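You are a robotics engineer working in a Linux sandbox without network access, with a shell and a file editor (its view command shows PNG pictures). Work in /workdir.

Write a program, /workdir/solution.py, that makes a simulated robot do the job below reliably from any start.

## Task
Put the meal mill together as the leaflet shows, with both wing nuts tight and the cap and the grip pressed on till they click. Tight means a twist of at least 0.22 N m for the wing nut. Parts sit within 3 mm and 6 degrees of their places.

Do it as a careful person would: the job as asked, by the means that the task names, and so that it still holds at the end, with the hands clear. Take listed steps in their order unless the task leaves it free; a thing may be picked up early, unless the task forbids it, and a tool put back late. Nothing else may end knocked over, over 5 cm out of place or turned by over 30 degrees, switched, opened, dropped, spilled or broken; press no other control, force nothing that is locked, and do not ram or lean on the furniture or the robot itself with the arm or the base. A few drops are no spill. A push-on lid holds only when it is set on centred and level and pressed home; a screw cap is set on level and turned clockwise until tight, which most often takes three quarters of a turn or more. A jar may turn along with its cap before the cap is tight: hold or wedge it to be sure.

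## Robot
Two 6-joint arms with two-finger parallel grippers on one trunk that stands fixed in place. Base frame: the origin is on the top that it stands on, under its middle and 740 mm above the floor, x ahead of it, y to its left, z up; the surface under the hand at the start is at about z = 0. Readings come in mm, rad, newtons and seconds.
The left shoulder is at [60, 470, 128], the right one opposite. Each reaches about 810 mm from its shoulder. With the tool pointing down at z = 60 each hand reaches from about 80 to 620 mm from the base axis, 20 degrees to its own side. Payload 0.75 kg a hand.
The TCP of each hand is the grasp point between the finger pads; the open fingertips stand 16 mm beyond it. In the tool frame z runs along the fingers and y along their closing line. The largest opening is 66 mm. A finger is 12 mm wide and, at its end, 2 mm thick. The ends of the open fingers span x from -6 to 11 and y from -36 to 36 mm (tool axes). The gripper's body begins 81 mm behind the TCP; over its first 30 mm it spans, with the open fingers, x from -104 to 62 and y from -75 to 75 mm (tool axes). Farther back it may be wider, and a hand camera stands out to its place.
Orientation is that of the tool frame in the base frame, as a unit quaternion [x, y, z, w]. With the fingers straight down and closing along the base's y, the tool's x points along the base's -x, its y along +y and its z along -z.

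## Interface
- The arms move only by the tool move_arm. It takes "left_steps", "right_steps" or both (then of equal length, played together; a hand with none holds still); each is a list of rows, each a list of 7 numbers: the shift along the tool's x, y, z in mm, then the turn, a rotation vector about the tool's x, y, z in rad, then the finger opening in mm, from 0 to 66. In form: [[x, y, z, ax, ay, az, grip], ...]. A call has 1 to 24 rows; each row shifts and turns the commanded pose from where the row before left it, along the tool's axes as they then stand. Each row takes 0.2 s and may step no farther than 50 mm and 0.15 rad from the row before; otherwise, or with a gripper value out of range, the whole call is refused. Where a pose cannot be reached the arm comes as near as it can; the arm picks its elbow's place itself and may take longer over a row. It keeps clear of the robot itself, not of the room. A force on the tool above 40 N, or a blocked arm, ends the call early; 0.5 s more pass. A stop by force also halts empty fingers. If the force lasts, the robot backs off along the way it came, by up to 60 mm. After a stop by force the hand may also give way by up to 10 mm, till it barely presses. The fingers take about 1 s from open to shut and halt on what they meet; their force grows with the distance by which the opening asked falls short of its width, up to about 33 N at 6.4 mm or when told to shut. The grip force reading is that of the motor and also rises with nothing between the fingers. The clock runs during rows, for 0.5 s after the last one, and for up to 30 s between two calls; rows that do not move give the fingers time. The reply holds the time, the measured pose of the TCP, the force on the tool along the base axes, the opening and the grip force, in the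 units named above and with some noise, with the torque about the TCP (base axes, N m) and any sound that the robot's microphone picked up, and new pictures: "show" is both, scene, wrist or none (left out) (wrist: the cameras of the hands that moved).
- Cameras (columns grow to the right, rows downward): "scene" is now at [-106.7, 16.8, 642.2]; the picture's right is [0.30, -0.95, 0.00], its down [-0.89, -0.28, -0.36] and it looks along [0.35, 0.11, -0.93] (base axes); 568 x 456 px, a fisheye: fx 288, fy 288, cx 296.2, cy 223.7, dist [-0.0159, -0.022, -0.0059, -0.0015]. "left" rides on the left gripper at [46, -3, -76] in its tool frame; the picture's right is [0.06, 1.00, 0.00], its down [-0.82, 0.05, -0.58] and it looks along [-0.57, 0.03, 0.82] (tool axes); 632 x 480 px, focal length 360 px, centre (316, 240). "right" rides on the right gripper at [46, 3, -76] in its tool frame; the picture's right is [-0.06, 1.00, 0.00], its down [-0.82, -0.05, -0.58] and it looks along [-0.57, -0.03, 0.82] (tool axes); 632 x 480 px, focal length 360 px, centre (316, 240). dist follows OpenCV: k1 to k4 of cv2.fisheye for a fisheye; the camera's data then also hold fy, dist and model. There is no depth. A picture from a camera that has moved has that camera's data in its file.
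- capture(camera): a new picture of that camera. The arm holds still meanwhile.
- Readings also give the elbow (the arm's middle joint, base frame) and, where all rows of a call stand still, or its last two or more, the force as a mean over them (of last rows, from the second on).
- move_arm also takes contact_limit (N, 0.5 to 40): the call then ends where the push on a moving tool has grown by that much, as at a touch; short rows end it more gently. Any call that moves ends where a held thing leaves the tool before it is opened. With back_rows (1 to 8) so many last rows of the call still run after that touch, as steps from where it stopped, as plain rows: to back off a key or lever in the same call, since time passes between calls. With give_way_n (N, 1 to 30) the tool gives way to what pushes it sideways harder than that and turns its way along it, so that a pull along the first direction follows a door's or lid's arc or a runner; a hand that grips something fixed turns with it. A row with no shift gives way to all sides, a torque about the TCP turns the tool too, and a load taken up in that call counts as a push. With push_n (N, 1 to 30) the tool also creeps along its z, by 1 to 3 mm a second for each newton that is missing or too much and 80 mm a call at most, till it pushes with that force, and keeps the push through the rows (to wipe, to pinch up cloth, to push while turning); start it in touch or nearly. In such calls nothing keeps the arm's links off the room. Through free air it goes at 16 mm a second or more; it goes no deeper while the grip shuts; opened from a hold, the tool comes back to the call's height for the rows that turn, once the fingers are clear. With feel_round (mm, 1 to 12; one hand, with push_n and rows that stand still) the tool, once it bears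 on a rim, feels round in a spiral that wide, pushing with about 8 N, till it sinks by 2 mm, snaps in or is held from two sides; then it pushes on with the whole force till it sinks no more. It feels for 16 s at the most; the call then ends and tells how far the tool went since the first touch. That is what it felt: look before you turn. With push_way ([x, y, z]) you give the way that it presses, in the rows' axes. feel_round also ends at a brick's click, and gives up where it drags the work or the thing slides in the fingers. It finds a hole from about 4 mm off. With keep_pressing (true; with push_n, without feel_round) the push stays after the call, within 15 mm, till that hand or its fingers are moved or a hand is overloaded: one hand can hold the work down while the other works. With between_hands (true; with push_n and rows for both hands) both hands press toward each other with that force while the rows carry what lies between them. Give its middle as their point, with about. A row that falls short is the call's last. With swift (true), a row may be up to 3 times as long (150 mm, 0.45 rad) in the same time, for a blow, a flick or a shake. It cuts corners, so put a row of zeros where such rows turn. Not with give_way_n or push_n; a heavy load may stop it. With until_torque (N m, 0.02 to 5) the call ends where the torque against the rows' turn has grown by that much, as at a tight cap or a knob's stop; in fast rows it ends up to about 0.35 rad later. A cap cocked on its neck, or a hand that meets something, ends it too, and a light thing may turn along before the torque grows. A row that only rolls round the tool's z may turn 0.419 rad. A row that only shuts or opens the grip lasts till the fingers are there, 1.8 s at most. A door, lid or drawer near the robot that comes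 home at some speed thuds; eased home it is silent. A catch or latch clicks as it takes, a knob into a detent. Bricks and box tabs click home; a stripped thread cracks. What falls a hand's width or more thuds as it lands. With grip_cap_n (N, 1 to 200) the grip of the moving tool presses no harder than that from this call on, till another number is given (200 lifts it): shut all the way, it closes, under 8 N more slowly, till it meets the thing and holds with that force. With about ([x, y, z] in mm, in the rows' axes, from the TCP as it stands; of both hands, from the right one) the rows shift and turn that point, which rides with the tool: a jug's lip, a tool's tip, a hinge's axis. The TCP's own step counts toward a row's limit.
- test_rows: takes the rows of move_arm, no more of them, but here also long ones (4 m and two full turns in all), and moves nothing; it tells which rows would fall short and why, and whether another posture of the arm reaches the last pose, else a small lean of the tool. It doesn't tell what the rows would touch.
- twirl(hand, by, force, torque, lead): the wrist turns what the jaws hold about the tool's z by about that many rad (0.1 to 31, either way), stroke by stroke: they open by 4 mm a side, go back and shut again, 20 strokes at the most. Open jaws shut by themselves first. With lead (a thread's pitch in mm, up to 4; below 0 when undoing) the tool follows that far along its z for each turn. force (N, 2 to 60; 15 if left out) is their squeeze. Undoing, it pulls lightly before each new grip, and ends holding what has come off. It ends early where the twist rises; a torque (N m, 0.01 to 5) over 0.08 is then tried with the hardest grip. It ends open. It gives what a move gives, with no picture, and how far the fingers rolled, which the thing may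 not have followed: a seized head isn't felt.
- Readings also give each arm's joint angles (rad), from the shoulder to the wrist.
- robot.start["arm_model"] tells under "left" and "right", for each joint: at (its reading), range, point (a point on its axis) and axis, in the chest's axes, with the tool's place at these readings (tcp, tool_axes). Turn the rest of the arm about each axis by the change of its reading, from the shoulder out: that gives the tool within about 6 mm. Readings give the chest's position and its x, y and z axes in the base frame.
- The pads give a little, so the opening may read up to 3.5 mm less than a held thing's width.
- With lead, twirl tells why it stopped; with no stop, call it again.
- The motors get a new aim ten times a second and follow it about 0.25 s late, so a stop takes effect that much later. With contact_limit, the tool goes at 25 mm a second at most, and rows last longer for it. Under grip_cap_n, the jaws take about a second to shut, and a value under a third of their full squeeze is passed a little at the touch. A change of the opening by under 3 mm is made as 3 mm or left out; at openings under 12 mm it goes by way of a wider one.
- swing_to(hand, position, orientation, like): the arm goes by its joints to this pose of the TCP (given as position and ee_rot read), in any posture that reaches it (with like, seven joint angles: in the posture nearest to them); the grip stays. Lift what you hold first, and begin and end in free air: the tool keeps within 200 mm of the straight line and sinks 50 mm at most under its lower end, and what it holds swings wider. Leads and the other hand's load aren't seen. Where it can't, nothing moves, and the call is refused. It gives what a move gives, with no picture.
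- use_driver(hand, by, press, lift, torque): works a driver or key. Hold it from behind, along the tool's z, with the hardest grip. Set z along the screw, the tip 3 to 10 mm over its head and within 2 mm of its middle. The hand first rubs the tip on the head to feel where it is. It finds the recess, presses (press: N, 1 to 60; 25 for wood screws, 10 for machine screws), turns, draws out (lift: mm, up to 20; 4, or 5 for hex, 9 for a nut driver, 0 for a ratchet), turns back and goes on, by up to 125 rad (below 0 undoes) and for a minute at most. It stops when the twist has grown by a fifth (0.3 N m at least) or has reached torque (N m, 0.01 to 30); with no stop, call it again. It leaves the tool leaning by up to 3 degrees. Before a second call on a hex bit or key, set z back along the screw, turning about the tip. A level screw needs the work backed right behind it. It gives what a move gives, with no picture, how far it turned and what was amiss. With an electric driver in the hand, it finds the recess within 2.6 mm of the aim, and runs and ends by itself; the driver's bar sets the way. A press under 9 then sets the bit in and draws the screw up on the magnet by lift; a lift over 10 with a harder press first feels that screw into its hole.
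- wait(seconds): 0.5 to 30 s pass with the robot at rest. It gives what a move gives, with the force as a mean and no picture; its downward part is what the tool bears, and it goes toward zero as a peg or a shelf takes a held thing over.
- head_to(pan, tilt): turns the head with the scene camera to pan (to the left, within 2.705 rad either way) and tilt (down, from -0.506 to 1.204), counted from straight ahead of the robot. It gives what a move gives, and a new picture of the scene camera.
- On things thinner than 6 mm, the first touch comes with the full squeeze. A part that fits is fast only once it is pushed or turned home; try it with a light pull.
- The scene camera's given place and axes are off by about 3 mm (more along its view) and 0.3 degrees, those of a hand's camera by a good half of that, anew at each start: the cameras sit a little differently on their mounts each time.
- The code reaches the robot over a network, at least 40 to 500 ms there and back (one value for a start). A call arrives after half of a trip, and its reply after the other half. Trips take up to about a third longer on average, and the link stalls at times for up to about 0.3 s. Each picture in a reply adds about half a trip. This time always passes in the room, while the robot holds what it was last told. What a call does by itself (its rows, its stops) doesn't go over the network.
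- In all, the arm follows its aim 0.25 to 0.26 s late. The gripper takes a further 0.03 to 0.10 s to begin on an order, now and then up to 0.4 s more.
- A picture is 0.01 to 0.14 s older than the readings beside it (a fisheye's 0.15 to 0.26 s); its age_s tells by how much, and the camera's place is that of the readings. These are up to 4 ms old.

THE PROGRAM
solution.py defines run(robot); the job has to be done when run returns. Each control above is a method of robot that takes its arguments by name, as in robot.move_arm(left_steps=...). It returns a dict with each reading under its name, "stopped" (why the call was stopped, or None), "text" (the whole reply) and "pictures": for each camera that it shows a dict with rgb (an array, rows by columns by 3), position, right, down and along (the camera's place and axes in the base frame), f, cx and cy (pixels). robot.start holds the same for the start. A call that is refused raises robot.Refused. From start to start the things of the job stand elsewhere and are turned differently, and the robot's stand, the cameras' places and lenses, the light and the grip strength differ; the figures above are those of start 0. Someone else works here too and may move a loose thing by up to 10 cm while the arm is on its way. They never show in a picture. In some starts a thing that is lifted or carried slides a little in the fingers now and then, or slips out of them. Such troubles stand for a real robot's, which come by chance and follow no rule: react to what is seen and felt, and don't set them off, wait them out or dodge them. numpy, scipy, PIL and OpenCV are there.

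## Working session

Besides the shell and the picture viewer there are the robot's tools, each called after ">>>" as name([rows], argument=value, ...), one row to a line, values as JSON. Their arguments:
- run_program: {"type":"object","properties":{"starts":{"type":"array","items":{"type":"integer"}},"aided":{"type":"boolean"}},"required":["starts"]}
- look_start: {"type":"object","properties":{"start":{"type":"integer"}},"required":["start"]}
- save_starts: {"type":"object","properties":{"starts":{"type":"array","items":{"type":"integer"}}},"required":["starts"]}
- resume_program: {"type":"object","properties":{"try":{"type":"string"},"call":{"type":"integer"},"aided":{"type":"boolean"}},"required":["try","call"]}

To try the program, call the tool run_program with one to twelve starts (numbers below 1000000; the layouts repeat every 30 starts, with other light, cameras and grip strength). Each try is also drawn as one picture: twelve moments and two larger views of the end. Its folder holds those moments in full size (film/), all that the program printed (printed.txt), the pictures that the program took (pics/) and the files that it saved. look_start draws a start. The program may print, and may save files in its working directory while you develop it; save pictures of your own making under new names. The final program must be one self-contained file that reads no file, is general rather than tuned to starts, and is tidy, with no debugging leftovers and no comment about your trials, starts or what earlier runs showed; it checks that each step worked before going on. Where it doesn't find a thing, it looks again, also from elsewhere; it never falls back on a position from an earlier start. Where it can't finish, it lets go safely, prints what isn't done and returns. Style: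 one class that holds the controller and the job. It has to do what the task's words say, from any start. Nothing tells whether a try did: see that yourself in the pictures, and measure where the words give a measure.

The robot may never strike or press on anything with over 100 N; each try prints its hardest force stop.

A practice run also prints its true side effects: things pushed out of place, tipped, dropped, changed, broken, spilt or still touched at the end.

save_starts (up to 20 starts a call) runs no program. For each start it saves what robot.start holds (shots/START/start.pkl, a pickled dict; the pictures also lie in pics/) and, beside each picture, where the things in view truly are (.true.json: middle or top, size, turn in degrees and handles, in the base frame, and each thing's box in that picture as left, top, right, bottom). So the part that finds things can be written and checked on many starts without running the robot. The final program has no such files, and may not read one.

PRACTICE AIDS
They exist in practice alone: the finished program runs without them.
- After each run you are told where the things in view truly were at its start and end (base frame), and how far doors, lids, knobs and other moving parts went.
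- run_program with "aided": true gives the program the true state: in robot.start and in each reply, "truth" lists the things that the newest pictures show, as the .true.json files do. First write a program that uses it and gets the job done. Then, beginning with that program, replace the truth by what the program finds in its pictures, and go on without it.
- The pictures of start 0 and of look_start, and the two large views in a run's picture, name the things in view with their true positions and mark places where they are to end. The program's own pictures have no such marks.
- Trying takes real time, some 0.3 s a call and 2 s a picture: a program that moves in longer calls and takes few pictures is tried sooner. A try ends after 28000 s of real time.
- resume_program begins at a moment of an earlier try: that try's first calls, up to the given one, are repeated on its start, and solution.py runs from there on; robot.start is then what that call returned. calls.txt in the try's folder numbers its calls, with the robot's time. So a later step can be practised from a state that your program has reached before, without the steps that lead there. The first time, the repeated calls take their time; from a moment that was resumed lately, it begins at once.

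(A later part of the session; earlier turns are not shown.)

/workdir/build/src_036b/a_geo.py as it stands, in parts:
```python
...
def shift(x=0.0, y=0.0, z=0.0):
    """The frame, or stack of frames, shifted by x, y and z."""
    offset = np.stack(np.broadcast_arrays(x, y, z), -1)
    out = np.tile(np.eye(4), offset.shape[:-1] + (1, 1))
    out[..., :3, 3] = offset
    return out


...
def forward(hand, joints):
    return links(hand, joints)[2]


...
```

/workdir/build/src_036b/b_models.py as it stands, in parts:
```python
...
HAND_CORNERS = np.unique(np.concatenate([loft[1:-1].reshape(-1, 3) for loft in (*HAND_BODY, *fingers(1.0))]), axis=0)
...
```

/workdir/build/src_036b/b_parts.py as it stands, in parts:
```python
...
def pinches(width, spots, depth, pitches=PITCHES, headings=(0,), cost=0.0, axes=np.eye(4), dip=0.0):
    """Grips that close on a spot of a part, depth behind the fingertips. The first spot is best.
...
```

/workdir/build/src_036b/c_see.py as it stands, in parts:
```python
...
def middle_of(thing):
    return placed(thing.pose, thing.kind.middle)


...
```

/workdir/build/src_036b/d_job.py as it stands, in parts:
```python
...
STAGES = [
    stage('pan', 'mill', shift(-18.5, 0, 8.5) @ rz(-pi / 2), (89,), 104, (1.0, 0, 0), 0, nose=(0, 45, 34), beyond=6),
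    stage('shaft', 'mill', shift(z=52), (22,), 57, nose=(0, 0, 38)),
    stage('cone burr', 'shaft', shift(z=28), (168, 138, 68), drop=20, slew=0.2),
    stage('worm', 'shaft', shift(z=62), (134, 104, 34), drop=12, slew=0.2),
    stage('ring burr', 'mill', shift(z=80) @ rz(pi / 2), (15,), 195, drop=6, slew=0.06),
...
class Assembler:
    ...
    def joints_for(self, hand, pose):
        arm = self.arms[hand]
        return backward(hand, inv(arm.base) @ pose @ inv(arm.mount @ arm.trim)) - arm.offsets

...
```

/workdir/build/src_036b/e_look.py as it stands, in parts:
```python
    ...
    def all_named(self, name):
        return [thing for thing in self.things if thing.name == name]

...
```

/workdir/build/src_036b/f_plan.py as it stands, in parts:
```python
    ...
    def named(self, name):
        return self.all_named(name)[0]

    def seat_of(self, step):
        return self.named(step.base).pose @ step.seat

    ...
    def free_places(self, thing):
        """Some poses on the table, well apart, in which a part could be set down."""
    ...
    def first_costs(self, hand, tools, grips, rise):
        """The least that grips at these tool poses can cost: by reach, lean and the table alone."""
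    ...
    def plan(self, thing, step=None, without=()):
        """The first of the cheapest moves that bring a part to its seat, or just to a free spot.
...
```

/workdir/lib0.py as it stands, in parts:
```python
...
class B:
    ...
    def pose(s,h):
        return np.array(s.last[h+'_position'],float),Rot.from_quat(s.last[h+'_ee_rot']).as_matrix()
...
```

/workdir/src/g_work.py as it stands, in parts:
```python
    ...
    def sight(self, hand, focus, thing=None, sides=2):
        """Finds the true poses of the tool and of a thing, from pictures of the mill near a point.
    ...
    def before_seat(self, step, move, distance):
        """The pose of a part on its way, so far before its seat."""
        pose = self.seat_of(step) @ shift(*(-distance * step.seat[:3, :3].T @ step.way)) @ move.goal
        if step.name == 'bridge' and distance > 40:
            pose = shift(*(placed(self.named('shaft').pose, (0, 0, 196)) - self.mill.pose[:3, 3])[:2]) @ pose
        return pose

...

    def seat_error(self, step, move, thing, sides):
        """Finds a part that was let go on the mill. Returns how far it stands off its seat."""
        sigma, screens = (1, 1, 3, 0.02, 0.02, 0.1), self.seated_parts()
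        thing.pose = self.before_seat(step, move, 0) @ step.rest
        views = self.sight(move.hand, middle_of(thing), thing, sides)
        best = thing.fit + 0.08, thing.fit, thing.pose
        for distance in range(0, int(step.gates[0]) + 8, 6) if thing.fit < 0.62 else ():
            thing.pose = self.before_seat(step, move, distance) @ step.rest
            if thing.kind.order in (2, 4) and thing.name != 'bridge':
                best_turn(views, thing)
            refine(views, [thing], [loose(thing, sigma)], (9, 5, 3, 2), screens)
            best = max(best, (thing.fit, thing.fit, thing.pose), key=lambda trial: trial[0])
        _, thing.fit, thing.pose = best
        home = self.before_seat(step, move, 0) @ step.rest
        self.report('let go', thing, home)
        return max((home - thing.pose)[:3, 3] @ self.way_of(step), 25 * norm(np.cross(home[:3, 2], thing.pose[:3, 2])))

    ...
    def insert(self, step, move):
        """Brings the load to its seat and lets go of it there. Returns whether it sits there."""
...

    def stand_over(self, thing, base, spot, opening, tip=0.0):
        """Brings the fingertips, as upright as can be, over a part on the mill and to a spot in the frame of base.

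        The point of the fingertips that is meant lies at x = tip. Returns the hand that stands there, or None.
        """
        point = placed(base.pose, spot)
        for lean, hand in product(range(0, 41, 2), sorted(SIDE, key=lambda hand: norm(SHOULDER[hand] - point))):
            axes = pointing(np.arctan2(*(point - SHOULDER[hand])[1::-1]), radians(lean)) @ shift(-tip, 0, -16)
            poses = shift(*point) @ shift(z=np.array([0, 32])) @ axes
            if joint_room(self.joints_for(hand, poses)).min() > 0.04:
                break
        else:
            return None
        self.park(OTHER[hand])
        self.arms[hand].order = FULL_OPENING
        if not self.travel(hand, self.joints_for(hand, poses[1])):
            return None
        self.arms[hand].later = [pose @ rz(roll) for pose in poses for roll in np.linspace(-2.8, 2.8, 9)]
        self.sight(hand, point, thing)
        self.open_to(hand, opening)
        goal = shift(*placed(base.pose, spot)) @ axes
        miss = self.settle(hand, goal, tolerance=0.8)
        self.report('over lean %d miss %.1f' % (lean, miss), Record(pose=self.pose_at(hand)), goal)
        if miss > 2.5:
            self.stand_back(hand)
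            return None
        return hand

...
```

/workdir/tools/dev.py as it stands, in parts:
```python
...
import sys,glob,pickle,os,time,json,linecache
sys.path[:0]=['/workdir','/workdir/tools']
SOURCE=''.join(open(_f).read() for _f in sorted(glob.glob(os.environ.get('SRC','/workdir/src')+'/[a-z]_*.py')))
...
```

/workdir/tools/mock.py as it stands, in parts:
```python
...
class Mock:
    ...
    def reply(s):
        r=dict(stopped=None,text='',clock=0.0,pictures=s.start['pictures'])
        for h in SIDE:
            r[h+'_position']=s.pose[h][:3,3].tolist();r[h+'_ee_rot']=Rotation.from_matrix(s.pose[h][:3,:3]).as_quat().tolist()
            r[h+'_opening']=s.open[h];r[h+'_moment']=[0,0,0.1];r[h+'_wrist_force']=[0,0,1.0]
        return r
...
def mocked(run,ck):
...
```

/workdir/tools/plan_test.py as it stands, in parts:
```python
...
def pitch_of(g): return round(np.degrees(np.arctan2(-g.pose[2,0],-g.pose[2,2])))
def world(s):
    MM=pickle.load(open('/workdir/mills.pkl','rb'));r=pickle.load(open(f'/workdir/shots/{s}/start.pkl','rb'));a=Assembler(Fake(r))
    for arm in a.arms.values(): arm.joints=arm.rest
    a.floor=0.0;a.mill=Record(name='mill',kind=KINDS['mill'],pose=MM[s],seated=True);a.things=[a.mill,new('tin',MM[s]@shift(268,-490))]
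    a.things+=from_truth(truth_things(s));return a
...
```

```bash
cd /workdir; cat src/b_parts.py; cat src/f_plan.py
```

```text
# ------------------------------------------------------------------------- the parts
# Each has its origin in the middle of its bottom. Ears, lugs and wings lie along y.

ROUND = 24
PITCHES = (0, -12, 12, -24, 24, -33, 33, -40, 40, -44, 46, 50, 54)
STEEP_PITCHES = (*PITCHES, -50, -60, 62, -72, 72, -84, 84)
UPTURNED_PITCHES = (-140, -130, 130, 140)


def pinches(width, spots, depth, pitches=PITCHES, headings=(0,), cost=0.0, axes=np.eye(4), dip=0.0):
    """Grips that close on a spot of a part, depth behind the fingertips. The first spot is best.

    With dip, the fingers are aimed so much deeper, to have their tips on the table.
    """
    return [Record(width=width, cost=cost + 0.3 * rank + abs(pitch) / 100, dip=dip,
                   pose=shift(*spot) @ axes @ pointing(radians(heading), radians(pitch)) @ shift(-3, 0, depth - 16))
            for rank, spot in enumerate(spots) for heading in headings for pitch in pitches]


def round_pinches(width, z, depth=5):
    """Grips across a turned part; those off its axis are for when it lies on its side."""
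    return [*pinches(width, [(0, 0, z)], depth, STEEP_PITCHES),
            *(grip for x in (-2.5, 2.5) for grip in pinches(width, [(x, 0, z)], depth, (-43, -40, 47, 50), cost=0.6))]


def kind_of(colour, lofts, order=ROUND, tilts=(0,), grips=(), painted=None):
    """A kind of thing. It looks the same at order turns, and can rest at these tilts about y.

    A tilt that is a pair also gives a roll about the thing's own axis.
    """
    mesh = solid(*lofts)
    middle = (mesh.corners.min(0) + mesh.corners.max(0)) / 2
    rests = [ry(tilt) @ rz(roll) @ shift(*-middle) for tilt, roll in radians([np.r_[t, 0][:2] for t in tilts])]
    radius = norm(mesh.corners - middle, axis=1).max()
    cloud = cloud_of(mesh, 3.0 if len(grips) or len(lofts) > 9 and radius < 200 else 6.0 if radius < 90 else 12.0)
    for grip in grips:
        seen = placed(inv(grip.pose), cloud)
        grip.run_up = max(55.0, 40 - seen[(abs(seen[:, :2]) < (35, grip.width / 2 + 25)).all(1), 2].min())
    return Record(colour=colour, mesh=mesh, paint=solid(*lofts[:painted]), cloud=cloud, middle=middle,
                  radius=radius, order=order,
                  rests=[shift(z=-placed(rest, mesh.corners)[:, 2].min()) @ rest for rest in rests],
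                  grips=[g for g in grips if gap(placed(inv(g.pose), cloud), BODY_PLANES) > 8])


def tray_ring(inset, z):
    return octagon(inset - 28.6, 28.6 - inset, inset - 27, 59.4 - inset, z, 2.2)


POST = 74.0
CRANK_ARM = 110.0
LEG = np.array([(-49.6, 33.6), (-41.6, 30.6), (49.6, 30.6), (49.6, 49.6), (-49.6, 49.6)])
WING = placed(rz(pi / 2) @ rx(pi / 2),
              prism([(7.5, 2), (12, 3), (19, 12), (19, 20), (12.3, 21), (7.5, 13)], -2, 2))
PANELS = list(product(range(6, 200, 88), range(-204, 200, 102)))
WALL_PINCHES = [Record(width=2.0, dip=0.0, cost=0.1 + abs(pitch) / 100 + abs(abs(side) - 30) / 200,
                       pose=rz(radians(side)) @ shift(48.5, 0, 47) @ ry(radians(24))
                       @ pointing(way * pi / 2, radians(pitch)) @ shift(-3, 0, -8))
                for side in (-45, -30, -15, 0, 15, 30, 45) for way in (-1, 1) for pitch in (-20, 0, 20, 35)]
# For a nut that lies on its hub and one wing: a corner of one fingertip slides over the table to that wing.
LOW_WING_PINCHES = [grip for pitch in (-84, -72, -60, 50, 62, 72, 84) for lean in [radians(90 - abs(pitch))]
                    for grip in pinches(38, [(0, 0, 15)], -5 * np.tan(lean), [pitch], (-4.5, 4.5), 1.0,
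                                        dip=6 / np.cos(lean))]

KINDS = {
    'mill': kind_of('red', [
        box(-73.8, 58.8, -83.6, 83.6, 0.4, 8), box(-49.6, 49.6, -49.6, 49.6, 46.8, 73.4),
        box(40, 49.6, -31, 31, 8, 46.8), prism(LEG, 8, 46.8)[:-1], prism(LEG[::-1] * (1, -1), 8, 46.8)[:-1],
        lathe((37, 73.4), (37, 95.2), (29.1, 95.2), (29.1, 80.1), (23.6, 80.1), (23.6, 74.2), (4.6, 74.2),
              (4.6, 74.1), count=32),
        *(lathe((5, 8), (5, 8.6), (0, 9.5), count=12) + (x, y, 0) for x in (-57.9, 43.7) for y in (-69.6, 69.6)),
        *both_ways(soft_box(-12.4, 12.4, 46, 86.1, 49.2, 72.4, 1.6), mouth(rectangle(28.8, 36.7, -6, 6, 95.2)),
                   lathe((3.85, 73), (3.85, 206.1), (2.9, 207.9), (0, 207.9), count=16) + (0, POST, 0))], 1),
    'pan': kind_of('dark', [
        soft_box(-5.5, 5.5, -59.2, -26.5, 8.3, 31.4, 1.4),
        capped(tray_ring(0, 0), tray_ring(0, 33.6), tray_ring(0.4, 33.6), tray_ring(0.4, 1.2))], 1,
        grips=[*pinches(11, [(0, -50, 22), (0, -46, 22)], 10, (0, -8, 8, -15, 15, -20, 20, -25, 25, -35, 35, 45), (90, 270)),
               *pinches(58, [(0, 10, 24), (0, -12, 24), (0, 35, 24)], 8, PITCHES, (90, 270), 0.5),
               *pinches(1.2, [(0, 59, 27)], 8, PITCHES, (0, 180), 1.0)], painted=1),
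    'shaft': kind_of('steel', [
        lathe((0, 0), (2.8, 0), (4, 2), (4, 22), (8, 22), (8, 27.5), square(10, 27.5), square(10, 91),
              (5, 96.6), (5, 166), square(7.1, 166), square(7.1, 178.2), (2.9, 184), (2.9, 193.2), (1.5, 196),
              (0, 196))], 4, (91.2,),
        [*pinches(10, [(0, 0, 135), (0, 0, 110)], 12, STEEP_PITCHES, (0, 22, 45, 68)),
         *pinches(10, [(0, 0, 105)], 3.5, (-84, -72, -60, -44, 46, 62, 72, 84), cost=1.0)]),
    'cone burr': kind_of('dark', [
        lathe(square(10.3, 0), (20.7, 0), (17.75, 17), (12.35, 34), square(10.3, 34), square(10.3, 0))],
        4, (0, 104, 180),
        [*pinches(38, [(0, 0, 17), (0, 0, 21)], 14, STEEP_PITCHES, range(0, 90, 15)),
         *pinches(37, [(0, 0, 19)], 8, STEEP_PITCHES, range(0, 90, 15), 2.0),
         *pinches(40, [(0, 0, 9)], 9, UPTURNED_PITCHES, range(0, 90, 15))]),
    'worm': kind_of('gold', [
        lathe(square(10.4, 0), (11.1, 0), (11.1, 32), square(10.4, 32), square(10.4, 0))], 4, (0, 90),
        pinches(23, [(0, 0, 19)], 8, STEEP_PITCHES, range(0, 90, 15))),
    'ring burr': kind_of('dark', [
        lathe((23.3, 0), (28.75, 0), (28.75, 28), (23.3, 28), (23.3, 0), count=32),
        *both_ways(box(-4.5, 4.5, 28.4, 35.6, 8, 17.7))], 2, (0,),
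        pinches(58, [(0, 0, 20), (0, 0, 16)], 8, STEEP_PITCHES, range(45, 136, 9))),
    'hopper': kind_of('steel', [
        lathe((31, 0), (32.6, 0), (32.6, 14.5), (57.8, 66), (55.5, 66), (29.9, 13.4), (23.3, 13), (23.3, 10), (31, 10),
              (31, 0), count=32),
        *both_ways(box(-12.8, 12.8, 56.5, 87.6, 60.2, 66), mouth(circle(5.05, 66), 0, POST))], 2,
        grips=WALL_PINCHES, painted=1),
    'spacer': kind_of('dark', [lathe((4.8, 0), (8.8, 0), (8.8, 20), (5.0, 20), (4.8, 0))], ROUND, (0, 90),
                      round_pinches(18, 12, 6)),
    'bridge': kind_of('red', [
        box(-14, 14, -90, 90, 0, 10), mouth(circle(8.1, 10)), *both_ways(mouth(circle(4.8, 10), 0, POST))], 2,
        grips=[*pinches(28, [(0, 0, 5), (0, 20, 5), (0, -20, 5)], 4, PITCHES[:9], (90,)),
               *pinches(28, [(0, 0, 8), (0, 35, 8), (0, -35, 8)], 3, PITCHES[:9], (90,), 0.6)]),
    'bush': kind_of('gold', [
        lathe((5.1, 0), (7.8, 0), (7.8, 10), (12, 10), (12, 22), (5.1, 22), (5.1, 0))], ROUND, (0, 90, 180),
        [*round_pinches(24, 18, 6), *pinches(24, [(0, 0, 14)], 4, UPTURNED_PITCHES)]),
    'wing nut': kind_of('gold', [lathe((4.3, 0), (8, 0), (8, 11), (4.3, 11), (4.3, 0)), *both_ways(WING)], 2,
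                        (0, 90, (90, 18), (90, -18)),
                        [*round_pinches(38, 16),
                         *LOW_WING_PINCHES, *pinches(16, [(0, 0, 6)], 4, PITCHES, (90,), 0.2),
                         *pinches(11, [(-4, 0, 5.5)], 4, PITCHES[:9], (90, 270), 1.0, ry(-pi / 2))]),
    'setting ring': kind_of('gold', [lathe((5.1, 0), (16.2, 0), (16.2, 13.5), (5.1, 13.5), (5.1, 0))], ROUND, (0, 90),
                            round_pinches(32, 9)),
    'crank': kind_of('dark', [
        lathe((0, 0), (11.9, 0), (11.9, 13.7), square(7.1, 13.7), square(7.1, 0)),
        box(10, CRANK_ARM - 9, -7, 7, 5.1, 12.4),
        lathe((0, 0), (10.8, 0), (10.8, 13.7), (0, 13.7)) + (CRANK_ARM, 0, 0),
        lathe((3.9, 13.7), (3.9, 42), (2.5, 44.8), (0, 44.8), count=16) + (CRANK_ARM, 0, 0)], 1,
        grips=pinches(14, [(30, 0, 9), (45, 0, 9), (65, 0, 9)], 5, PITCHES[:9], (0, 180)), painted=3),
    'grip': kind_of('wood', [
        lathe((0, 1), (4.2, 1), (4.2, 0), (13, 0), (13.1, 34), (15.5, 46), (13, 55.8), (6.5, 59.7), (0, 59.7))],
        ROUND, (0, 87), [*pinches(26, [(0, 0, 26)], 8, STEEP_PITCHES), *pinches(31, [(0, 0, 45)], 10)]),
    'cap': kind_of('dark', [lathe((0, 1), (3.2, 1), (3.2, 0), (9.7, 0), (9.7, 15.7), (5.8, 19.8), (0, 19.8))], ROUND,
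                   (0, 90, 180), [*round_pinches(20, 10, 6), *pinches(20, [(0, 0, 9)], 5, UPTURNED_PITCHES)]),
    'block': kind_of('brown', [box(-35, 35, -55, 55, 0, 26)], 2),
    'board': kind_of('brown', [box(-50, 50, -50, 50, 0, 12),
                               *(box(x - 3, x + 3, y - 3, y + 3, 12, 20) for x in (-26, 26) for y in (-26, 26))], 4),
    'rest': kind_of('brown', [box(-6, 6, -39, 39, 0, 12), *both_ways(box(-28, 28, 39, 51, 0, 12))], 2),
    'tin': kind_of('gold', [lathe((66, 0), (66, 150)), lathe((66, 150), (66, 176), (0, 176))], painted=1),
    'leaflet': kind_of('red', [placed(shift(-75) @ ry(-pi / 3), loft) for loft in (
        *(mouth(rectangle(x + 12, x + 36, y + 34, y + 68, 0.1)) for x, y in PANELS), box(0, 303, -209, 209, -3, 0),
        *(mouth(rectangle(x, x + 88, y, y + 102, 0)) for x, y in PANELS))], 1, painted=len(PANELS)),
}

    # ---------------------------------------------------------------------- planning

    def named(self, name):
        return self.all_named(name)[0]

    def seat_of(self, step):
        return self.named(step.base).pose @ step.seat

    def way_of(self, step):
        return self.named(step.base).pose[:3, :3] @ step.way

    def pan_corridor(self):
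        """Points on the table in front of the mill, where the pan has to pass."""
        return placed(self.mill.pose, list(product(range(-190, -50, 5), range(-30, 31, 5), [10])))

    def free_places(self, thing):
        """Some poses on the table, well apart, in which a part could be set down."""
        kind, spots = thing.kind, placed(self.mill.pose, WORK_AREA)
        spots = spots[(spots[:, 0] > 80) & (spots[:, 0] < 560) & (abs(WORK_AREA[:, 1]) < 440)]
        points = np.concatenate([self.fixtures([thing]), *placed(self.mill.pose, [circle(r, 0, 60) for r in (60, 115)])])
        if not self.is_seated('pan'):
            points = np.r_[points, self.pan_corridor(), self.pan_corridor() - (30, 0, 0)]
        near = cKDTree(points[points[:, 2] < 260, :2])
        room = near.query(spots[:, :2])[0]
        merit = np.where(room > 30, room.clip(0, 90 + kind.radius) - 0.12 * abs(spots[:, 1]), -np.inf)
        steady = [rest for rest in kind.rests if rest[2, 2] > -0.9 and (kind.order != 2 or abs(rest[2, 0]) < 0.99)]
        places = []
        for _ in range(12):
            if merit.max() > -np.inf:
                spot = spots[merit.argmax()]
                merit[norm(spots - spot, axis=1) < 100] = -np.inf
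                places += [pose for pose in resting_poses(kind, *spot[:2], step=30, rests=steady)
                           if near.query(placed(pose, kind.cloud[::5])[:, :2])[0].min() > 20]
        return places

    def first_costs(self, hand, tools, grips, rise):
        """The least that grips at these tool poses can cost: by reach, lean and the table alone."""
        costs = np.full(tools.shape[:-2], np.inf)
        lowest = (tools[..., 2, :3] @ HAND_CORNERS.T.astype(tools.dtype)).min(-1) + tools[..., 2, 3]
        widths = np.array([grip.width for grip in grips])[:, None]
        slant = abs(tools[..., 2, 1])
        fine = (lowest - slant * (widths / 2 + 7) > 1.2) & (slant < 0.5) & (tools[..., 2, 2] < 0.2)
        room = np.minimum(joint_room(self.joints_for(hand, tools[fine])),
                          joint_room(self.joints_for(hand, shift(*rise) @ tools[fine])))
        costs[fine] = np.where(room > 0.02, 0.03 / (room.clip(0, 1) + 0.05), np.inf)
        return costs + 2 * slant * (widths > 5) + np.array([grip.cost for grip in grips])[:, None] / 2

    def least_gap(self, hand, poses, points, opening):
        """The least clearance at some tool poses; the test ends at the first one that fails."""
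        least = 12.0
        for joints in self.joints_for(hand, np.array(poses)):
            if joint_room(joints) < -0.02:
                return 0.0
            least = min(least, self.clearance(hand, joints, points, opening, enough=least, laden=False))
            if least < 1.2:
                return 0.0
        return least

    def table_cost(self, hand, kind, pose, grip, points):
        """What the lack of room adds to the cost of a grip on a part that rests at this pose."""
        tool, opening = pose @ grip.pose, min(FULL_OPENING, grip.width + 14)
        poses = [tool @ shift(z=-back) for back in (0, 20, grip.run_up)]
        least = self.least_gap(hand, poses, np.r_[points, placed(pose, kind.cloud).astype(np.float32)], opening)
        least = min(least, self.least_gap(hand, [shift(z=35) @ tool], points, grip.width))
        return 2.5 / least if least > 1.2 else np.inf

    def seat_cost(self, hand, step, seat, grip, points):
        """The same for a part on its way to the seat; also how far before it to let go."""
        way, best = self.way_of(step), (np.inf, 0.0)
        for drop in np.linspace(0, step.drop, int(step.drop / 4) + 2):
            pose = shift(*(-drop * way)) @ seat
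            tool = pose @ grip.pose
            least = self.least_gap(hand, [tool @ shift(z=-back) for back in (0, 20, grip.run_up - 15)], points,
                                   min(FULL_OPENING, grip.width + 9))
            if least > 1.2:
                best = min(best, (2.5 / least + drop / 15, drop))
            if least > 5:
                break
        if best[0] < np.inf:
            poses = [shift(*(-ahead * way)) @ seat @ grip.pose
                     for ahead in np.linspace(step.entry, best[1], int(step.entry / 25) + 2)[:-1]]
            least = self.least_gap(hand, poses, points, grip.width)
            best = (best[0] + 2.5 / least if least > 1.2 else np.inf, best[1])
        return best

    def plan(self, thing, step=None, without=()):
        """The first of the cheapest moves that bring a part to its seat, or just to a free spot.

        On its way the part may be set down on the table, to turn it or to change hands.
        """
        kind, grips, hands = thing.kind, thing.kind.grips, list(SIDE)
        points = self.fixtures([thing, *without])
        poses = np.array([grip.pose for grip in grips])[:, None]
        turns = rz(np.arange(kind.order) * 2 * pi / kind.order)
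        places = [thing.pose, *self.free_places(thing)]
        # costs[place, hand, grip, turn] start as lower bounds, and are made true where they matter.
        costs = np.array([[self.first_costs(hand, place @ turns @ poses, grips, (0, 0, 35)) for hand in hands]
                          + np.array(0.8 * (place[2, 2] < 0.9)) for place in places])
        costs += np.array([[1.5 * sum(failure == (hand, id(grip)) for failure in self.failures) for grip in grips]
                           for hand in hands])[..., None]
        tables = Record(costs=costs, least=costs.min(-1), known=np.zeros(costs.shape, bool))
        if step:
            seats = self.seat_of(step) @ rz(np.arange(step.order) * 2 * pi / step.order)
            costs = np.array([self.first_costs(hand, seats @ poses, grips, -step.entry * self.way_of(step))
                              for hand in hands]) + self.seat_bias(step, seats, poses)
            goals = Record(costs=costs, least=costs.min(-1), known=np.zeros(costs.shape, bool))
            drops = np.zeros(costs.shape)
        # How a square hole is turned can't be seen while its part lies on its side.
        keyed = step and step.name in ('cone burr', 'worm')
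        blind = np.array([np.inf if keyed and place[2, 2] < 0.9 else 0.0 for place in places])[:, None, None]
        for count in range(4000):
            # values[n][place, hand, grip] is the cost still to come for a part just taken up, with n more stops.
            values = [blind + (goals.least if step else tables.least[1:].min(0, initial=np.inf))]
            stops = []
            for _ in range(3 if step else 0):
                onward = (tables.least + values[-1])[1:].min((1, 2), initial=np.inf)
                stops.append(tables.least[1:] + onward[:, None, None] + 2.5)
                values.append(np.minimum(values[0], stops[-1].min(0, initial=np.inf)))
            place, chain = 0, []
            for level in range(len(values) - 1, -1, -1):
                total = tables.least[place] + values[level][place]
                h, g = np.unravel_index(total.argmin(), total.shape)
                if np.isinf(total[h, g]):
                    return None
                chain.append((place, h, g, tables.costs[place, h, g].argmin()))
                if step and values[level][place, h, g] == values[0][place, h, g]:
                    chain.append((h, g, goals.costs[h, g].argmin()))
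                    break
                place = 1 + (stops[level - 1] if step else tables.least[1:])[:, h, g].argmin()
                chain.append((place, h, g, tables.costs[place, h, g].argmin()))
            unknown = [at for at in chain if not (tables if len(at) == 4 else goals).known[at]]
            for at in unknown:
                (h, g, k), book = at[-3:], tables if len(at) == 4 else goals
                if book is tables:
                    extra = self.table_cost(hands[h], kind, places[at[0]] @ turns[k], grips[g], points)
                else:
                    extra, drops[at] = self.seat_cost(hands[h], step, seats[k], grips[g], points)
                book.costs[at] += max(extra - (0.4 if book is tables else 0.8) - count / 250, -0.1)
                book.known[at], book.least[at[:-1]] = True, book.costs[at[:-1]].min()
            if not unknown:
                (_, h, g, k), end = chain[:2]
                final = len(end) == 3
                return Record(hand=hands[h], grip=grips[g], turn=turns[k], final=final, moves=len(chain) // 2,
                              goal=inv(self.seat_of(step)) @ seats[end[-1]] if final
                              else places[end[0]] @ turns[end[-1]], drop=drops[end] if final else 0.0)
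        return None

    def seat_bias(self, step, seats, poses):
        """What a stage adds to the cost of each grip and turn at its seat."""
        if step.name == 'crank':
            return np.where(seats[:, :3, 0] @ self.mill.pose[:3, 1] < -0.7, 0.0, np.inf)
        if step.name == 'pan':
            return np.where(poses[..., 1, 3] < -25, 0.0, np.inf)
        return np.where(abs(poses[..., 2, 1]) < 0.6, 0.0, np.inf)

    def loose_parts(self, but=None):
        return [thing for thing in self.things if thing.kind.grips and not thing.seated and thing is not but]

    def blocker(self, thing, step):
        """The loose part that leaves no room to move this one, if there is such a part."""
        near = cKDTree(placed(thing.pose, thing.kind.cloud))
        if step and step.name == 'pan':
            near = cKDTree(np.r_[near.data, self.pan_corridor()])
        others = sorted(self.loose_parts(thing), key=lambda t: near.query(placed(t.pose, t.kind.cloud))[0].min())
        if self.plan(thing, step, others):
            return next(t for i, t in enumerate(others) if self.plan(thing, step, others[:i + 1]))
        return None

    def can_pick(self, thing, points):
        """Whether some hand could take a part up among these points."""
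        kind = thing.kind
        poses = thing.pose @ rz(np.arange(kind.order) * 2 * pi / kind.order)
        for hand in SIDE:
            costs = self.first_costs(hand, poses @ np.array([grip.pose for grip in kind.grips])[:, None], kind.grips,
                                     (0, 0, 35))
            if any(self.table_cost(hand, kind, poses[k], kind.grips[g], points) < np.inf
                   for g, k in zip(*np.nonzero(costs < np.inf))):
                return True
        return False

    def misplaced(self):
        """The loose parts that lie in the pan's way, or that the growing mill would put out of reach."""
        corridor, points = cKDTree(self.pan_corridor()[:, :2]), self.fixtures(self.loose_parts())
        seats, found = {'mill': self.mill.pose}, []
        for step in STAGES:
            for thing in self.all_named(step.name) * (step.name not in seats and step.name != 'pan'):
                if not thing.seated and (corridor.query(placed(thing.pose, thing.kind.cloud)[:, :2])[0].min() < 8
                                         or not self.can_pick(thing, points)):
                    found.append(thing)
            seats[step.name] = seats[step.base] @ step.seat
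            points = np.r_[points, placed(seats[step.name], KINDS[step.name].cloud).astype(np.float32)]
        return found
```

```bash
cd /workdir/tools; export OMP_NUM_THREADS=1 OPENBLAS_NUM_THREADS=1; cat > /tmp/m1.py <<'E'
import sys;sys.path.insert(0,'/workdir/tools')
from mock import *
import traceback
for ck,name in ((12,'setting ring'),(14,'grip'),(11,'wing nut')):
    a,m=mocked('036_start26',ck)
    st=STAGES[ck];t=[t for t in a.all_named(name) if not t.seated][0]
    mv=a.plan(t,st);arm=a.arms[mv.hand];arm.move=mv
    try:
        t.pose=a.before_seat(st,mv,st.gates[0]+8);arm.load=t;arm.held=inv(mv.grip.pose);arm.width=mv.grip.width;arm.order=0;m.width=mv.grip.width
        q=a.joints_for(mv.hand,t.pose@mv.grip.pose);arm.joints=q;arm.aim=m.pose[mv.hand]=forward(mv.hand,q);a.reply=m.reply();arm.later=[t.pose@mv.grip.pose]
        a.sight(mv.hand,middle_of(t));print('laden ok',t.fit)
        arm.load=None
        print('seat_error',a.seat_error(st,mv,t,1));t.seated=True
        print('stand_over',a.stand_over(t,t,(0,0,20),0,7.5))
    except Exception: traceback.print_exc()
E
timeout 500 python /tmp/m1.py 2>&1 | cut -c1-160 | tail -40 &
cat > /tmp/m2.py <<'E'
import sys;sys.path.insert(0,'/workdir/tools')
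from plan_test import *
for s in (29,0,13,21):
  for ri in (1,2):
   for xy in ((200,-200),(250,200)):
    a=world(s);st=STAGES[2];t=a.named('cone burr')
    for n in ('pan','shaft'):
        x=a.named(n);x.pose=a.seat_of(STAGES[0 if n=='pan' else 1]);x.seated=True
    a.things=[x for x in a.things if x is t or x.seated or norm(x.pose[:2,3]-xy)>110]
    t.pose=shift(*xy)@rz(0.7)@t.kind.rests[ri];txt='';t0=time.time()
    for k in range(6):
        m=a.plan(t,st)
        if m is None: txt+='NONE';break
        txt+='%s%d'%(m.hand[0],pitch_of(m.grip))+('d%d'%m.drop if m.drop>2 else '')+('' if m.final else '>')
        if m.final: break
        t.pose=m.goal
    print(s,ri,xy,txt,'%.0fs'%(time.time()-t0),flush=True)
E
timeout 500 python /tmp/m2.py; wait
```

```text
29 1 (200, -200) NONE 0s
29 1 (250, 200) NONE 0s
29 2 (200, -200) NONE 0s
29 2 (250, 200) NONE 0s
0 1 (200, -200) NONE 0s
0 1 (250, 200) NONE 0s
0 2 (200, -200) NONE 0s
0 2 (250, 200) NONE 0s
13 1 (200, -200) NONE 0s
13 1 (250, 200) NONE 0s
13 2 (200, -200) NONE 0s
13 2 (250, 200) NONE 0s
21 1 (200, -200) NONE 0s
21 1 (250, 200) NONE 0s
21 2 (200, -200) NONE 0s
21 2 (250, 200) NONE 0s
  plan setting ring right pitch -33 final True moves 1 drop 0 to [0. 0. 0.] 0.7s
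      views [(177, 87), (-118, 8), (-73, 30)] shaft lean [0.1 0.2] yaw 8 trim [3.7 4.4 3.6]
laden ok 0.16032138
      views [(178, 87), (-88, 19)] shaft lean [0.2 0.2] yaw 9 trim [ 0.7 -0.4  0.1]
     9 let go                 d=[ 0.1  0.6 42.4] r=[ 0.   0.8 -0.2] fit 0.20 sc 0.85 open [66.0, 66.0] [1, 4, 6, 7, 9]
seat_error 42.35241407192065
      views [(-55, 35)] shaft lean [0.1 0.2] yaw 9 trim [ 0.6 -1.8  0.1]
    16 over lean 20 miss 0.6  d=[-0.3  0.5  1.1] r=[-0.1 -0.1 -0.1] fit 0.00 sc 0.00 open [32, 32] [13]
stand_over left
  plan grip left pitch 54 final True moves 1 drop 0 to [-0.  0. -0.] 0.2s
      views [(-72, 8), (43, 8), (133, 8)] shaft lean [-2.2 -5.8] yaw 67 trim [ 0.1 -2.3 -0.8]
laden ok 0.07758635
      views [(-72, 8), (133, 9)] shaft lean [ 0.5 -6.7] yaw 2 trim [-0.6  0.6  0.4]
    11 let go                 d=[-48.2   8.9   2.6] r=[ -0.4  -0.2 -25.5] fit 0.13 sc 0.74 open [66.0, 66.0] [1, 4, 8, 9, 11]
seat_error 1.370810303070818
      views [(55, 56)] shaft lean [-3.9 -6. ] yaw 53 trim [-0.4 -0.2  0.1]
    18 over lean 0 miss 0.5   d=[-0.4 -0.3  0.8] r=[0.1 0.  0. ] fit 0.00 sc 0.00 open [26, 26] [15]
stand_over right
  plan wing nut right pitch 50 final True moves 1 drop 0 to [0. 0. 0.] 0.3s
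      views [(4, 5), (-103, 18), (-28, 8)] shaft lean [0.  0.2] yaw 5 trim [-1.3  3.3 -0. ]
laden ok 0.14977896
      views [(3, 5), (-43, 8)] shaft lean [0.1 0.2] yaw 5 trim [-0.7 -0.   0.5]
    10 let go                 d=[-0.5 -0.1 -2.4] r=[-0.   0.1  0.5] fit 0.07 sc 0.76 open [66.0, 66.0] [1, 4, 7, 8, 10]
seat_error 0.05542661593992993
      views [(54, 49)] shaft lean [0.1 0.2] yaw 5 trim [-0.9 -0.2 -0.2]
    17 over lean 6 miss 0.5   d=[-0.2 -0.4  0.9] r=[ 0.1 -0.  -0.1] fit 0.00 sc 0.00 open [66.0, 38] [14]
stand_over right
```

```bash
cd /workdir/tools; export OMP_NUM_THREADS=1 OPENBLAS_NUM_THREADS=1; cat > /tmp/m2.py <<'E'
import sys;sys.path.insert(0,'/workdir/tools')
from plan_test import *
for s in (0,):
  for ri in (0,1,2):
   for xy in ((200,-200),(250,200)):
    a=world(s);st=STAGES[2];t=a.named('cone burr')
    for n in ('pan','shaft'):
        x=a.named(n);x.pose=a.seat_of(STAGES[0 if n=='pan' else 1]);x.seated=True
    a.things=[x for x in a.things if x is t or x.seated or norm(x.pose[:2,3]-xy)>110]
    t.pose=shift(*xy)@rz(0.7)@t.kind.rests[ri];txt='';t0=time.time()
    kind=t.kind;poses=np.array([g.pose for g in kind.grips])[:,None];turns=rz(np.arange(4)*pi/2)
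    for h in SIDE:
        c=a.first_costs(h,t.pose@turns@poses,kind.grips,(0,0,35));print(h,np.isfinite(c).sum(),sorted(set(pitch_of(kind.grips[g]) for g in np.nonzero(np.isfinite(c))[0])))
    print(len(a.free_places(t)),[round(p[2,2],1) for p in a.free_places(t)][:30])
    for k in range(6):
        m=a.plan(t,st)
        if m is None: txt+='NONE';break
        txt+='%s%d'%(m.hand[0],pitch_of(m.grip))+('d%d'%m.drop if m.drop>2 else '')+('' if m.final else '>')
        if m.final: break
        t.pose=m.goal
    print(s,ri,xy,txt,'%.0fs'%(time.time()-t0),flush=True)
E
timeout 500 python /tmp/m2.py; grep -n "STAGES = " -A32 ../src/d_job.py; grep -n "def resting_poses" -A14 ../src/*.py
```

```text
left 113 [-44, -40, -33, 33, 40, 46, 50, 54]
right 806 [-44, -40, -33, -24, -12, 0, 12, 24, 33, 40, 46, 50, 54]
174 [np.float64(1.0), np.float64(1.0), np.float64(1.0), np.float64(-0.2), np.float64(-0.2), np.float64(-0.2), np.float64(-0.2), np.float64(-0.2), np.float64(-0.2), np.float64(-0.2), np.float64(-0.2), np.float64(-0.2), np.float64(-0.2), np.float64(-0.2), np.float64(-0.2), np.float64(1.0), np.float64(1.0), np.float64(1.0), np.float64(-0.2), np.float64(-0.2), np.float64(-0.2), np.float64(-0.2), np.float64(-0.2), np.float64(-0.2), np.float64(-0.2), np.float64(-0.2), np.float64(-0.2), np.float64(-0.2), np.float64(-0.2), np.float64(-0.2)]
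0 0 (200, -200) r50d13 2s
left 816 [-44, -40, -33, -24, -12, 0, 12, 24, 33, 40, 46, 50, 54]
right 87 [-44, -40, -33, 33, 40, 46, 50, 54]
174 [np.float64(1.0), np.float64(1.0), np.float64(1.0), np.float64(-0.2), np.float64(-0.2), np.float64(-0.2), np.float64(-0.2), np.float64(-0.2), np.float64(-0.2), np.float64(-0.2), np.float64(-0.2), np.float64(-0.2), np.float64(-0.2), np.float64(-0.2), np.float64(-0.2), np.float64(1.0), np.float64(1.0), np.float64(1.0), np.float64(-0.2), np.float64(-0.2), np.float64(-0.2), np.float64(-0.2), np.float64(-0.2), np.float64(-0.2), np.float64(-0.2), np.float64(-0.2), np.float64(-0.2), np.float64(-0.2), np.float64(-0.2), np.float64(-0.2)]
0 0 (250, 200) l54d6 2s
left 1 [62]
right 29 [-140, -130, -84, -72, 62, 72, 84, 130, 140]
174 [np.float64(1.0), np.float64(1.0), np.float64(1.0), np.float64(-0.2), np.float64(-0.2), np.float64(-0.2), np.float64(-0.2), np.float64(-0.2), np.float64(-0.2), np.float64(-0.2), np.float64(-0.2), np.float64(-0.2), np.float64(-0.2), np.float64(-0.2), np.float64(-0.2), np.float64(1.0), np.float64(1.0), np.float64(1.0), np.float64(-0.2), np.float64(-0.2), np.float64(-0.2), np.float64(-0.2), np.float64(-0.2), np.float64(-0.2), np.float64(-0.2), np.float64(-0.2), np.float64(-0.2), np.float64(-0.2), np.float64(-0.2), np.float64(-0.2)]
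0 1 (200, -200) NONE 0s
left 39 [-140, -130, -84, -72, -60, -50, 62, 72, 84, 130, 140]
right 2 [-140, 140]
174 [np.float64(1.0), np.float64(1.0), np.float64(1.0), np.float64(-0.2), np.float64(-0.2), np.float64(-0.2), np.float64(-0.2), np.float64(-0.2), np.float64(-0.2), np.float64(-0.2), np.float64(-0.2), np.float64(-0.2), np.float64(-0.2), np.float64(-0.2), np.float64(-0.2), np.float64(1.0), np.float64(1.0), np.float64(1.0), np.float64(-0.2), np.float64(-0.2), np.float64(-0.2), np.float64(-0.2), np.float64(-0.2), np.float64(-0.2), np.float64(-0.2), np.float64(-0.2), np.float64(-0.2), np.float64(-0.2), np.float64(-0.2), np.float64(-0.2)]
0 1 (250, 200) NONE 0s
left 21 [-140, -130, 130, 140]
right 82 [-140, -130, 130, 140]
174 [np.float64(1.0), np.float64(1.0), np.float64(1.0), np.float64(-0.2), np.float64(-0.2), np.float64(-0.2), np.float64(-0.2), np.float64(-0.2), np.float64(-0.2), np.float64(-0.2), np.float64(-0.2), np.float64(-0.2), np.float64(-0.2), np.float64(-0.2), np.float64(-0.2), np.float64(1.0), np.float64(1.0), np.float64(1.0), np.float64(-0.2), np.float64(-0.2), np.float64(-0.2), np.float64(-0.2), np.float64(-0.2), np.float64(-0.2), np.float64(-0.2), np.float64(-0.2), np.float64(-0.2), np.float64(-0.2), np.float64(-0.2), np.float64(-0.2)]
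0 2 (200, -200) NONE 0s
left 83 [-140, -130, 130, 140]
right 18 [-140, -130, 130, 140]
174 [np.float64(1.0), np.float64(1.0), np.float64(1.0), np.float64(-0.2), np.float64(-0.2), np.float64(-0.2), np.float64(-0.2), np.float64(-0.2), np.float64(-0.2), np.float64(-0.2), np.float64(-0.2), np.float64(-0.2), np.float64(-0.2), np.float64(-0.2), np.float64(-0.2), np.float64(1.0), np.float64(1.0), np.float64(1.0), np.float64(-0.2), np.float64(-0.2), np.float64(-0.2), np.float64(-0.2), np.float64(-0.2), np.float64(-0.2), np.float64(-0.2), np.float64(-0.2), np.float64(-0.2), np.float64(-0.2), np.float64(-0.2), np.float64(-0.2)]
0 2 (250, 200) NONE 0s
33:STAGES = [
34-    stage('pan', 'mill', shift(-18.5, 0, 8.5) @ rz(-pi / 2), (89,), 104, (1.0, 0, 0), 0, nose=(0, 45, 34), beyond=6),
35-    stage('shaft', 'mill', shift(z=52), (22,), 57, nose=(0, 0, 38)),
36-    stage('cone burr', 'shaft', shift(z=28), (168, 138, 68), drop=20, slew=0.2),
37-    stage('worm', 'shaft', shift(z=62), (134, 104, 34), drop=12, slew=0.2),
38-    stage('ring burr', 'mill', shift(z=80) @ rz(pi / 2), (15,), 195, drop=6, slew=0.06),
39-    stage('hopper', 'mill', shift(z=99), (50, 10), 176, nose=(0, 0, 66), slew=0.02),
40-    stage('spacer', 'mill', shift(0, POST, 164.7), (43.5,)),
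41-    stage('spacer', 'mill', shift(0, -POST, 164.7), (43.5,)),
42-    stage('bridge', 'mill', shift(z=184.7), (63.5, 23.5), slew=0.02),
43-    stage('bush', 'shaft', shift(z=132.7), (63.5, 33.5, 10)),
44-    stage('wing nut', 'mill', shift(0, POST, 202.5), (5.5,), 30, drop=0.5, order=ROUND, beyond=2.5),
45-    stage('wing nut', 'mill', shift(0, -POST, 202.5), (5.5,), 30, drop=0.5, order=ROUND, beyond=2.5),
46-    stage('setting ring', 'shaft', shift(z=154.7), (41.5, 11.5)),
47-    stage('crank', 'shaft', shift(z=168.7), (27.5, 14.5), order=4, slew=0.14, rest=DROOP),
48-    stage('grip', 'crank', shift(CRANK_ARM, 0, 14), (31,), drop=0, click=5),
49-    stage('cap', 'shaft', shift(z=184), (12,), drop=0, click=4),
50-]
51-CRANK_STAGE = STAGES[-3]
52-
53-
54-def is_tight(twists):
55-    """Whether the twists read in small steps, in N m, show a tight nut. Some 0.1 N m of each is the wrist's friction."""
56-    return max(twists, default=0) > 0.5 or sum(twist > 0.38 for twist in twists) > 16
57-
58-
59-class Assembler:
60-    """Controls both arms and does the job."""
61-
62-    def __init__(self, robot):
63-        self.robot = robot
64-        self.random = np.random.default_rng(0)
65-        self.things = []
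../src/c_see.py:359:def resting_poses(kind, x, y, z=0.0, step=20, rests=None):
../src/c_see.py-360-    """The ways that a thing can rest with its middle over a spot, in turns of step degrees."""
../src/c_see.py-361-    poses = []
../src/c_see.py-362-    for rest in rests or kind.rests:
../src/c_see.py-363-        span = 360 // kind.order if abs(rest[2, 2]) > 0.9 else 360
../src/c_see.py-364-        poses += [shift(x, y, z) @ rz(radians(yaw)) @ rest for yaw in range(0, span, step)]
../src/c_see.py-365-    return poses
../src/c_see.py-366-
../src/c_see.py-367-
../src/c_see.py-368-def leaning_poses(thing, rises=(6, 12, 20)):
../src/c_see.py-369-    """A thing's pose, and those in which it leans on something with one side."""
../src/c_see.py-370-    middle, corners, poses = shift(*middle_of(thing)), thing.kind.mesh.corners, [thing.pose]
../src/c_see.py-371-    for rise, heading in product(rises, radians(np.arange(0, 360, 45))):
../src/c_see.py-372-        pose = middle @ rz(heading) @ ry(rise / (2 * thing.kind.radius)) @ rz(-heading) @ inv(middle) @ thing.pose
../src/c_see.py-373-        poses.append(shift(z=placed(thing.pose, corners)[:, 2].min() - placed(pose, corners)[:, 2].min()) @ pose)
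```

```bash
cd /workdir/tools; export OMP_NUM_THREADS=1 OPENBLAS_NUM_THREADS=1; cat > /tmp/m2.py <<'E'
import sys;sys.path.insert(0,'/workdir/tools')
from plan_test import *
def ids(a,kind,pose):
    poses=np.array([g.pose for g in kind.grips])[:,None];turns=rz(np.arange(kind.order)*2*pi/kind.order);o=set()
    for h in SIDE:
        c=a.first_costs(h,pose@turns@poses,kind.grips,(0,0,35));o|=set(np.nonzero(np.isfinite(c))[0])
    return o
a=world(0);t=a.named('cone burr');kind=t.kind
S=[set().union(*(ids(a,kind,shift(x,y)@rz(h)@r) for h in np.arange(0,6.3,0.5) for x,y in((200,-200),(400,-300),(150,300),(500,300)))) for r in kind.rests]
f=lambda s:sorted(set((pitch_of(kind.grips[g]),kind.grips[g].width) for g in s))
for s in S: print(f(s))
print('01',f(S[0]&S[1]));print('12',f(S[1]&S[2]))
print(kind.rests[1].round(2))
E
timeout 500 python /tmp/m2.py;  SRC=/workdir/build/src_036 python /tmp/m2.py
```

```text
[(-44, 37), (-44, 38), (-40, 37), (-40, 38), (-33, 37), (-33, 38), (-24, 37), (-24, 38), (-12, 37), (-12, 38), (0, 37), (0, 38), (12, 37), (12, 38), (24, 37), (24, 38), (33, 37), (33, 38), (40, 37), (40, 38), (46, 37), (46, 38), (50, 37), (50, 38), (54, 37), (54, 38)]
[(-140, 40), (-130, 40), (-84, 37), (-84, 38), (-72, 37), (-72, 38), (-60, 37), (-60, 38), (-50, 37), (-50, 38), (62, 37), (62, 38), (72, 37), (72, 38), (84, 37), (84, 38), (130, 40), (140, 40)]
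[(-140, 40), (-130, 40), (130, 40), (140, 40)]
01 []
12 [(-140, 40), (-130, 40), (130, 40), (140, 40)]
[[ -0.24   0.     0.97 -16.5 ]
 [  0.     1.     0.     0.  ]
 [ -0.97   0.    -0.24  21.43]
 [  0.     0.     0.     1.  ]]
[(-44, 37), (-40, 37), (-33, 37), (-24, 37), (-12, 37), (0, 37), (12, 37), (24, 37), (33, 37), (40, 37), (46, 37), (50, 37), (54, 37)]
[(-84, 37), (-72, 37), (-60, 37), (-50, 37), (62, 37), (72, 37), (84, 37)]
[]
01 []
12 []
[[ -0.24   0.     0.97 -16.5 ]
 [  0.     1.     0.     0.  ]
 [ -0.97   0.    -0.24  21.43]
 [  0.     0.     0.     1.  ]]
```

```bash
cd /workdir/tools; export OMP_NUM_THREADS=1 OPENBLAS_NUM_THREADS=1; cat > /tmp/m3.py <<'E'
import sys;sys.path.insert(0,'/workdir/tools')
from plan_test import *
kind=KINDS['cone burr']
for z,depth in ((19,8),(24,8),(27,6),(12,8),(8,6),(17,5)):
    out=[]
    for r in kind.rests:
        ok=[]
        for p in range(-150,151,2):
            g=pinches(37,[(0,0,z)],depth,[p])[0]
            T=r@rz(np.array([0,pi]))@g.pose
            low=((T[:,2,:3]@HAND_CORNERS.T).min(-1)+T[:,2,3])
            if ((low>1.2)&(T[:,2,2]<0.2)).any(): ok.append(p)
        runs=[(a) for a in ok if a-2 not in ok or a+2 not in ok];out.append(runs)
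    print(z,depth,out)
E
python /tmp/m3.py; grep -n "HAND" ../src/b_models.py | head -20; sed -n 1,60p ../src/b_models.py
```

```text
19 8 [[-48, 60], [-150, -46, 56, 150], [-150, -124, 134, 150]]
24 8 [[-50, 62], [-150, -46, 56, 150], [136]]
27 6 [[-52, 64], [-150, -46, 56, 150], []]
12 8 [[-46, 54], [-150, -46, 56, 150], [-150, -120, 130, 150]]
8 6 [[-12, 8], [-150, -44, 54, 150], [-150, -116, 128, 150]]
17 5 [[-48, 58], [-150, -44, 56, 150], [-150, -122, 132, 150]]
8:HAND_BOXES = ((-22, 22, -76, 76, -108, -75), (20, 66, -13, 13, -92, -66), (-105, -25, -28, 28, -138, -91),
28:HAND_BODY = [box(*size) for size in HAND_BOXES]
29:BODY_PLANES = planes_of(HAND_BODY)
31:HAND_CLOUD = cloud_of(solid(*HAND_BODY, *fingers(FULL_OPENING)), 10)
32:HAND_SKIN = cloud_of(solid(*HAND_BODY, *fingers(1.0)), 18)
33:HAND_CORNERS = np.unique(np.concatenate([loft[1:-1].reshape(-1, 3) for loft in (*HAND_BODY, *fingers(1.0))]), axis=0)


# -------------------------------------------------------------------------- the hand

FINGER = ((-30, -15.2, 18.1, 2.8, 19.6), (16, -1.3, 8.5, -0.4, 1.3))      # z, x from, to, y from, to
PINCH = shift(3, 0, 9)
FINGER_ROOT = ((-75, -24, 24, 4, 24), (-44, -27, 27, 3, 24), (-30, -18, 19, 2.8, 20))
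HAND_BOXES = ((-22, 22, -76, 76, -108, -75), (20, 66, -13, 13, -92, -66), (-105, -25, -28, 28, -138, -91),
              (-33, 33, -32, 32, -235, -81))


def finger_loft(sections, opening, side=1, grow=0.0):
    return capped(*(rectangle(x0 - grow, x1 + grow,
                              *sorted(side * (opening / 2 + y) for y in (y0 - grow, y1 + grow)),
                              z + grow * (z > 0)) for z, x0, x1, y0, y1 in sections))


def fingers(opening, grow=0.0, sections=FINGER_ROOT[:2] + FINGER):
    return [finger_loft(sections, opening, side, grow) for side in (-1, 1)]


def planes_of(lofts):
    """The bounding planes of each loft's convex hull, as one padded array."""
    planes = [np.unique(ConvexHull(loft.reshape(-1, 3)).equations.round(6), axis=0) for loft in lofts]
    return np.array([np.resize(p, (max(map(len, planes)), 4)) for p in planes], np.float32)


HAND_BODY = [box(*size) for size in HAND_BOXES]
BODY_PLANES = planes_of(HAND_BODY)
FINGER_PLANES = planes_of([finger_loft(FINGER, 0), finger_loft(FINGER_ROOT, 0)])
HAND_CLOUD = cloud_of(solid(*HAND_BODY, *fingers(FULL_OPENING)), 10)
HAND_SKIN = cloud_of(solid(*HAND_BODY, *fingers(1.0)), 18)
HAND_CORNERS = np.unique(np.concatenate([loft[1:-1].reshape(-1, 3) for loft in (*HAND_BODY, *fingers(1.0))]), axis=0)


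def spread(points, opening):
    """Points on the shut hand, as they lie when it is opened."""
    return points + np.outer(points[:, 2] > -60, (0, opening / 2, 0)) * np.sign(points)


def within(points, low, high):
    """The points that lie inside a box."""
    (x, y, z), low, high = points.T, np.float32(low), np.float32(high)
    return points.take(np.flatnonzero((x > low[0]) & (x < high[0]) & (y > low[1]) & (y < high[1])
                                      & (z > low[2]) & (z < high[2])), axis=0)


def gap(points, planes):
    """The least distance, or somewhat less, of any of the points from any of the hulls."""
    if not len(points):
        return np.inf
    flat = planes.reshape(-1, 4)
    return float((flat[:, :3] @ points.T + flat[:, 3:]).reshape(*planes.shape[:2], -1).max(1).min())


def rod(start, end, radius):
    """The loft of a rod of the robot."""
    axis = unit(np.subtract(end, start))
    u = unit(np.cross(axis, (0.3, 0.5, 0.8)))
    ring = circle(radius, 0, int(radius / 2))[:, :2] @ [u, np.cross(axis, u)]
```

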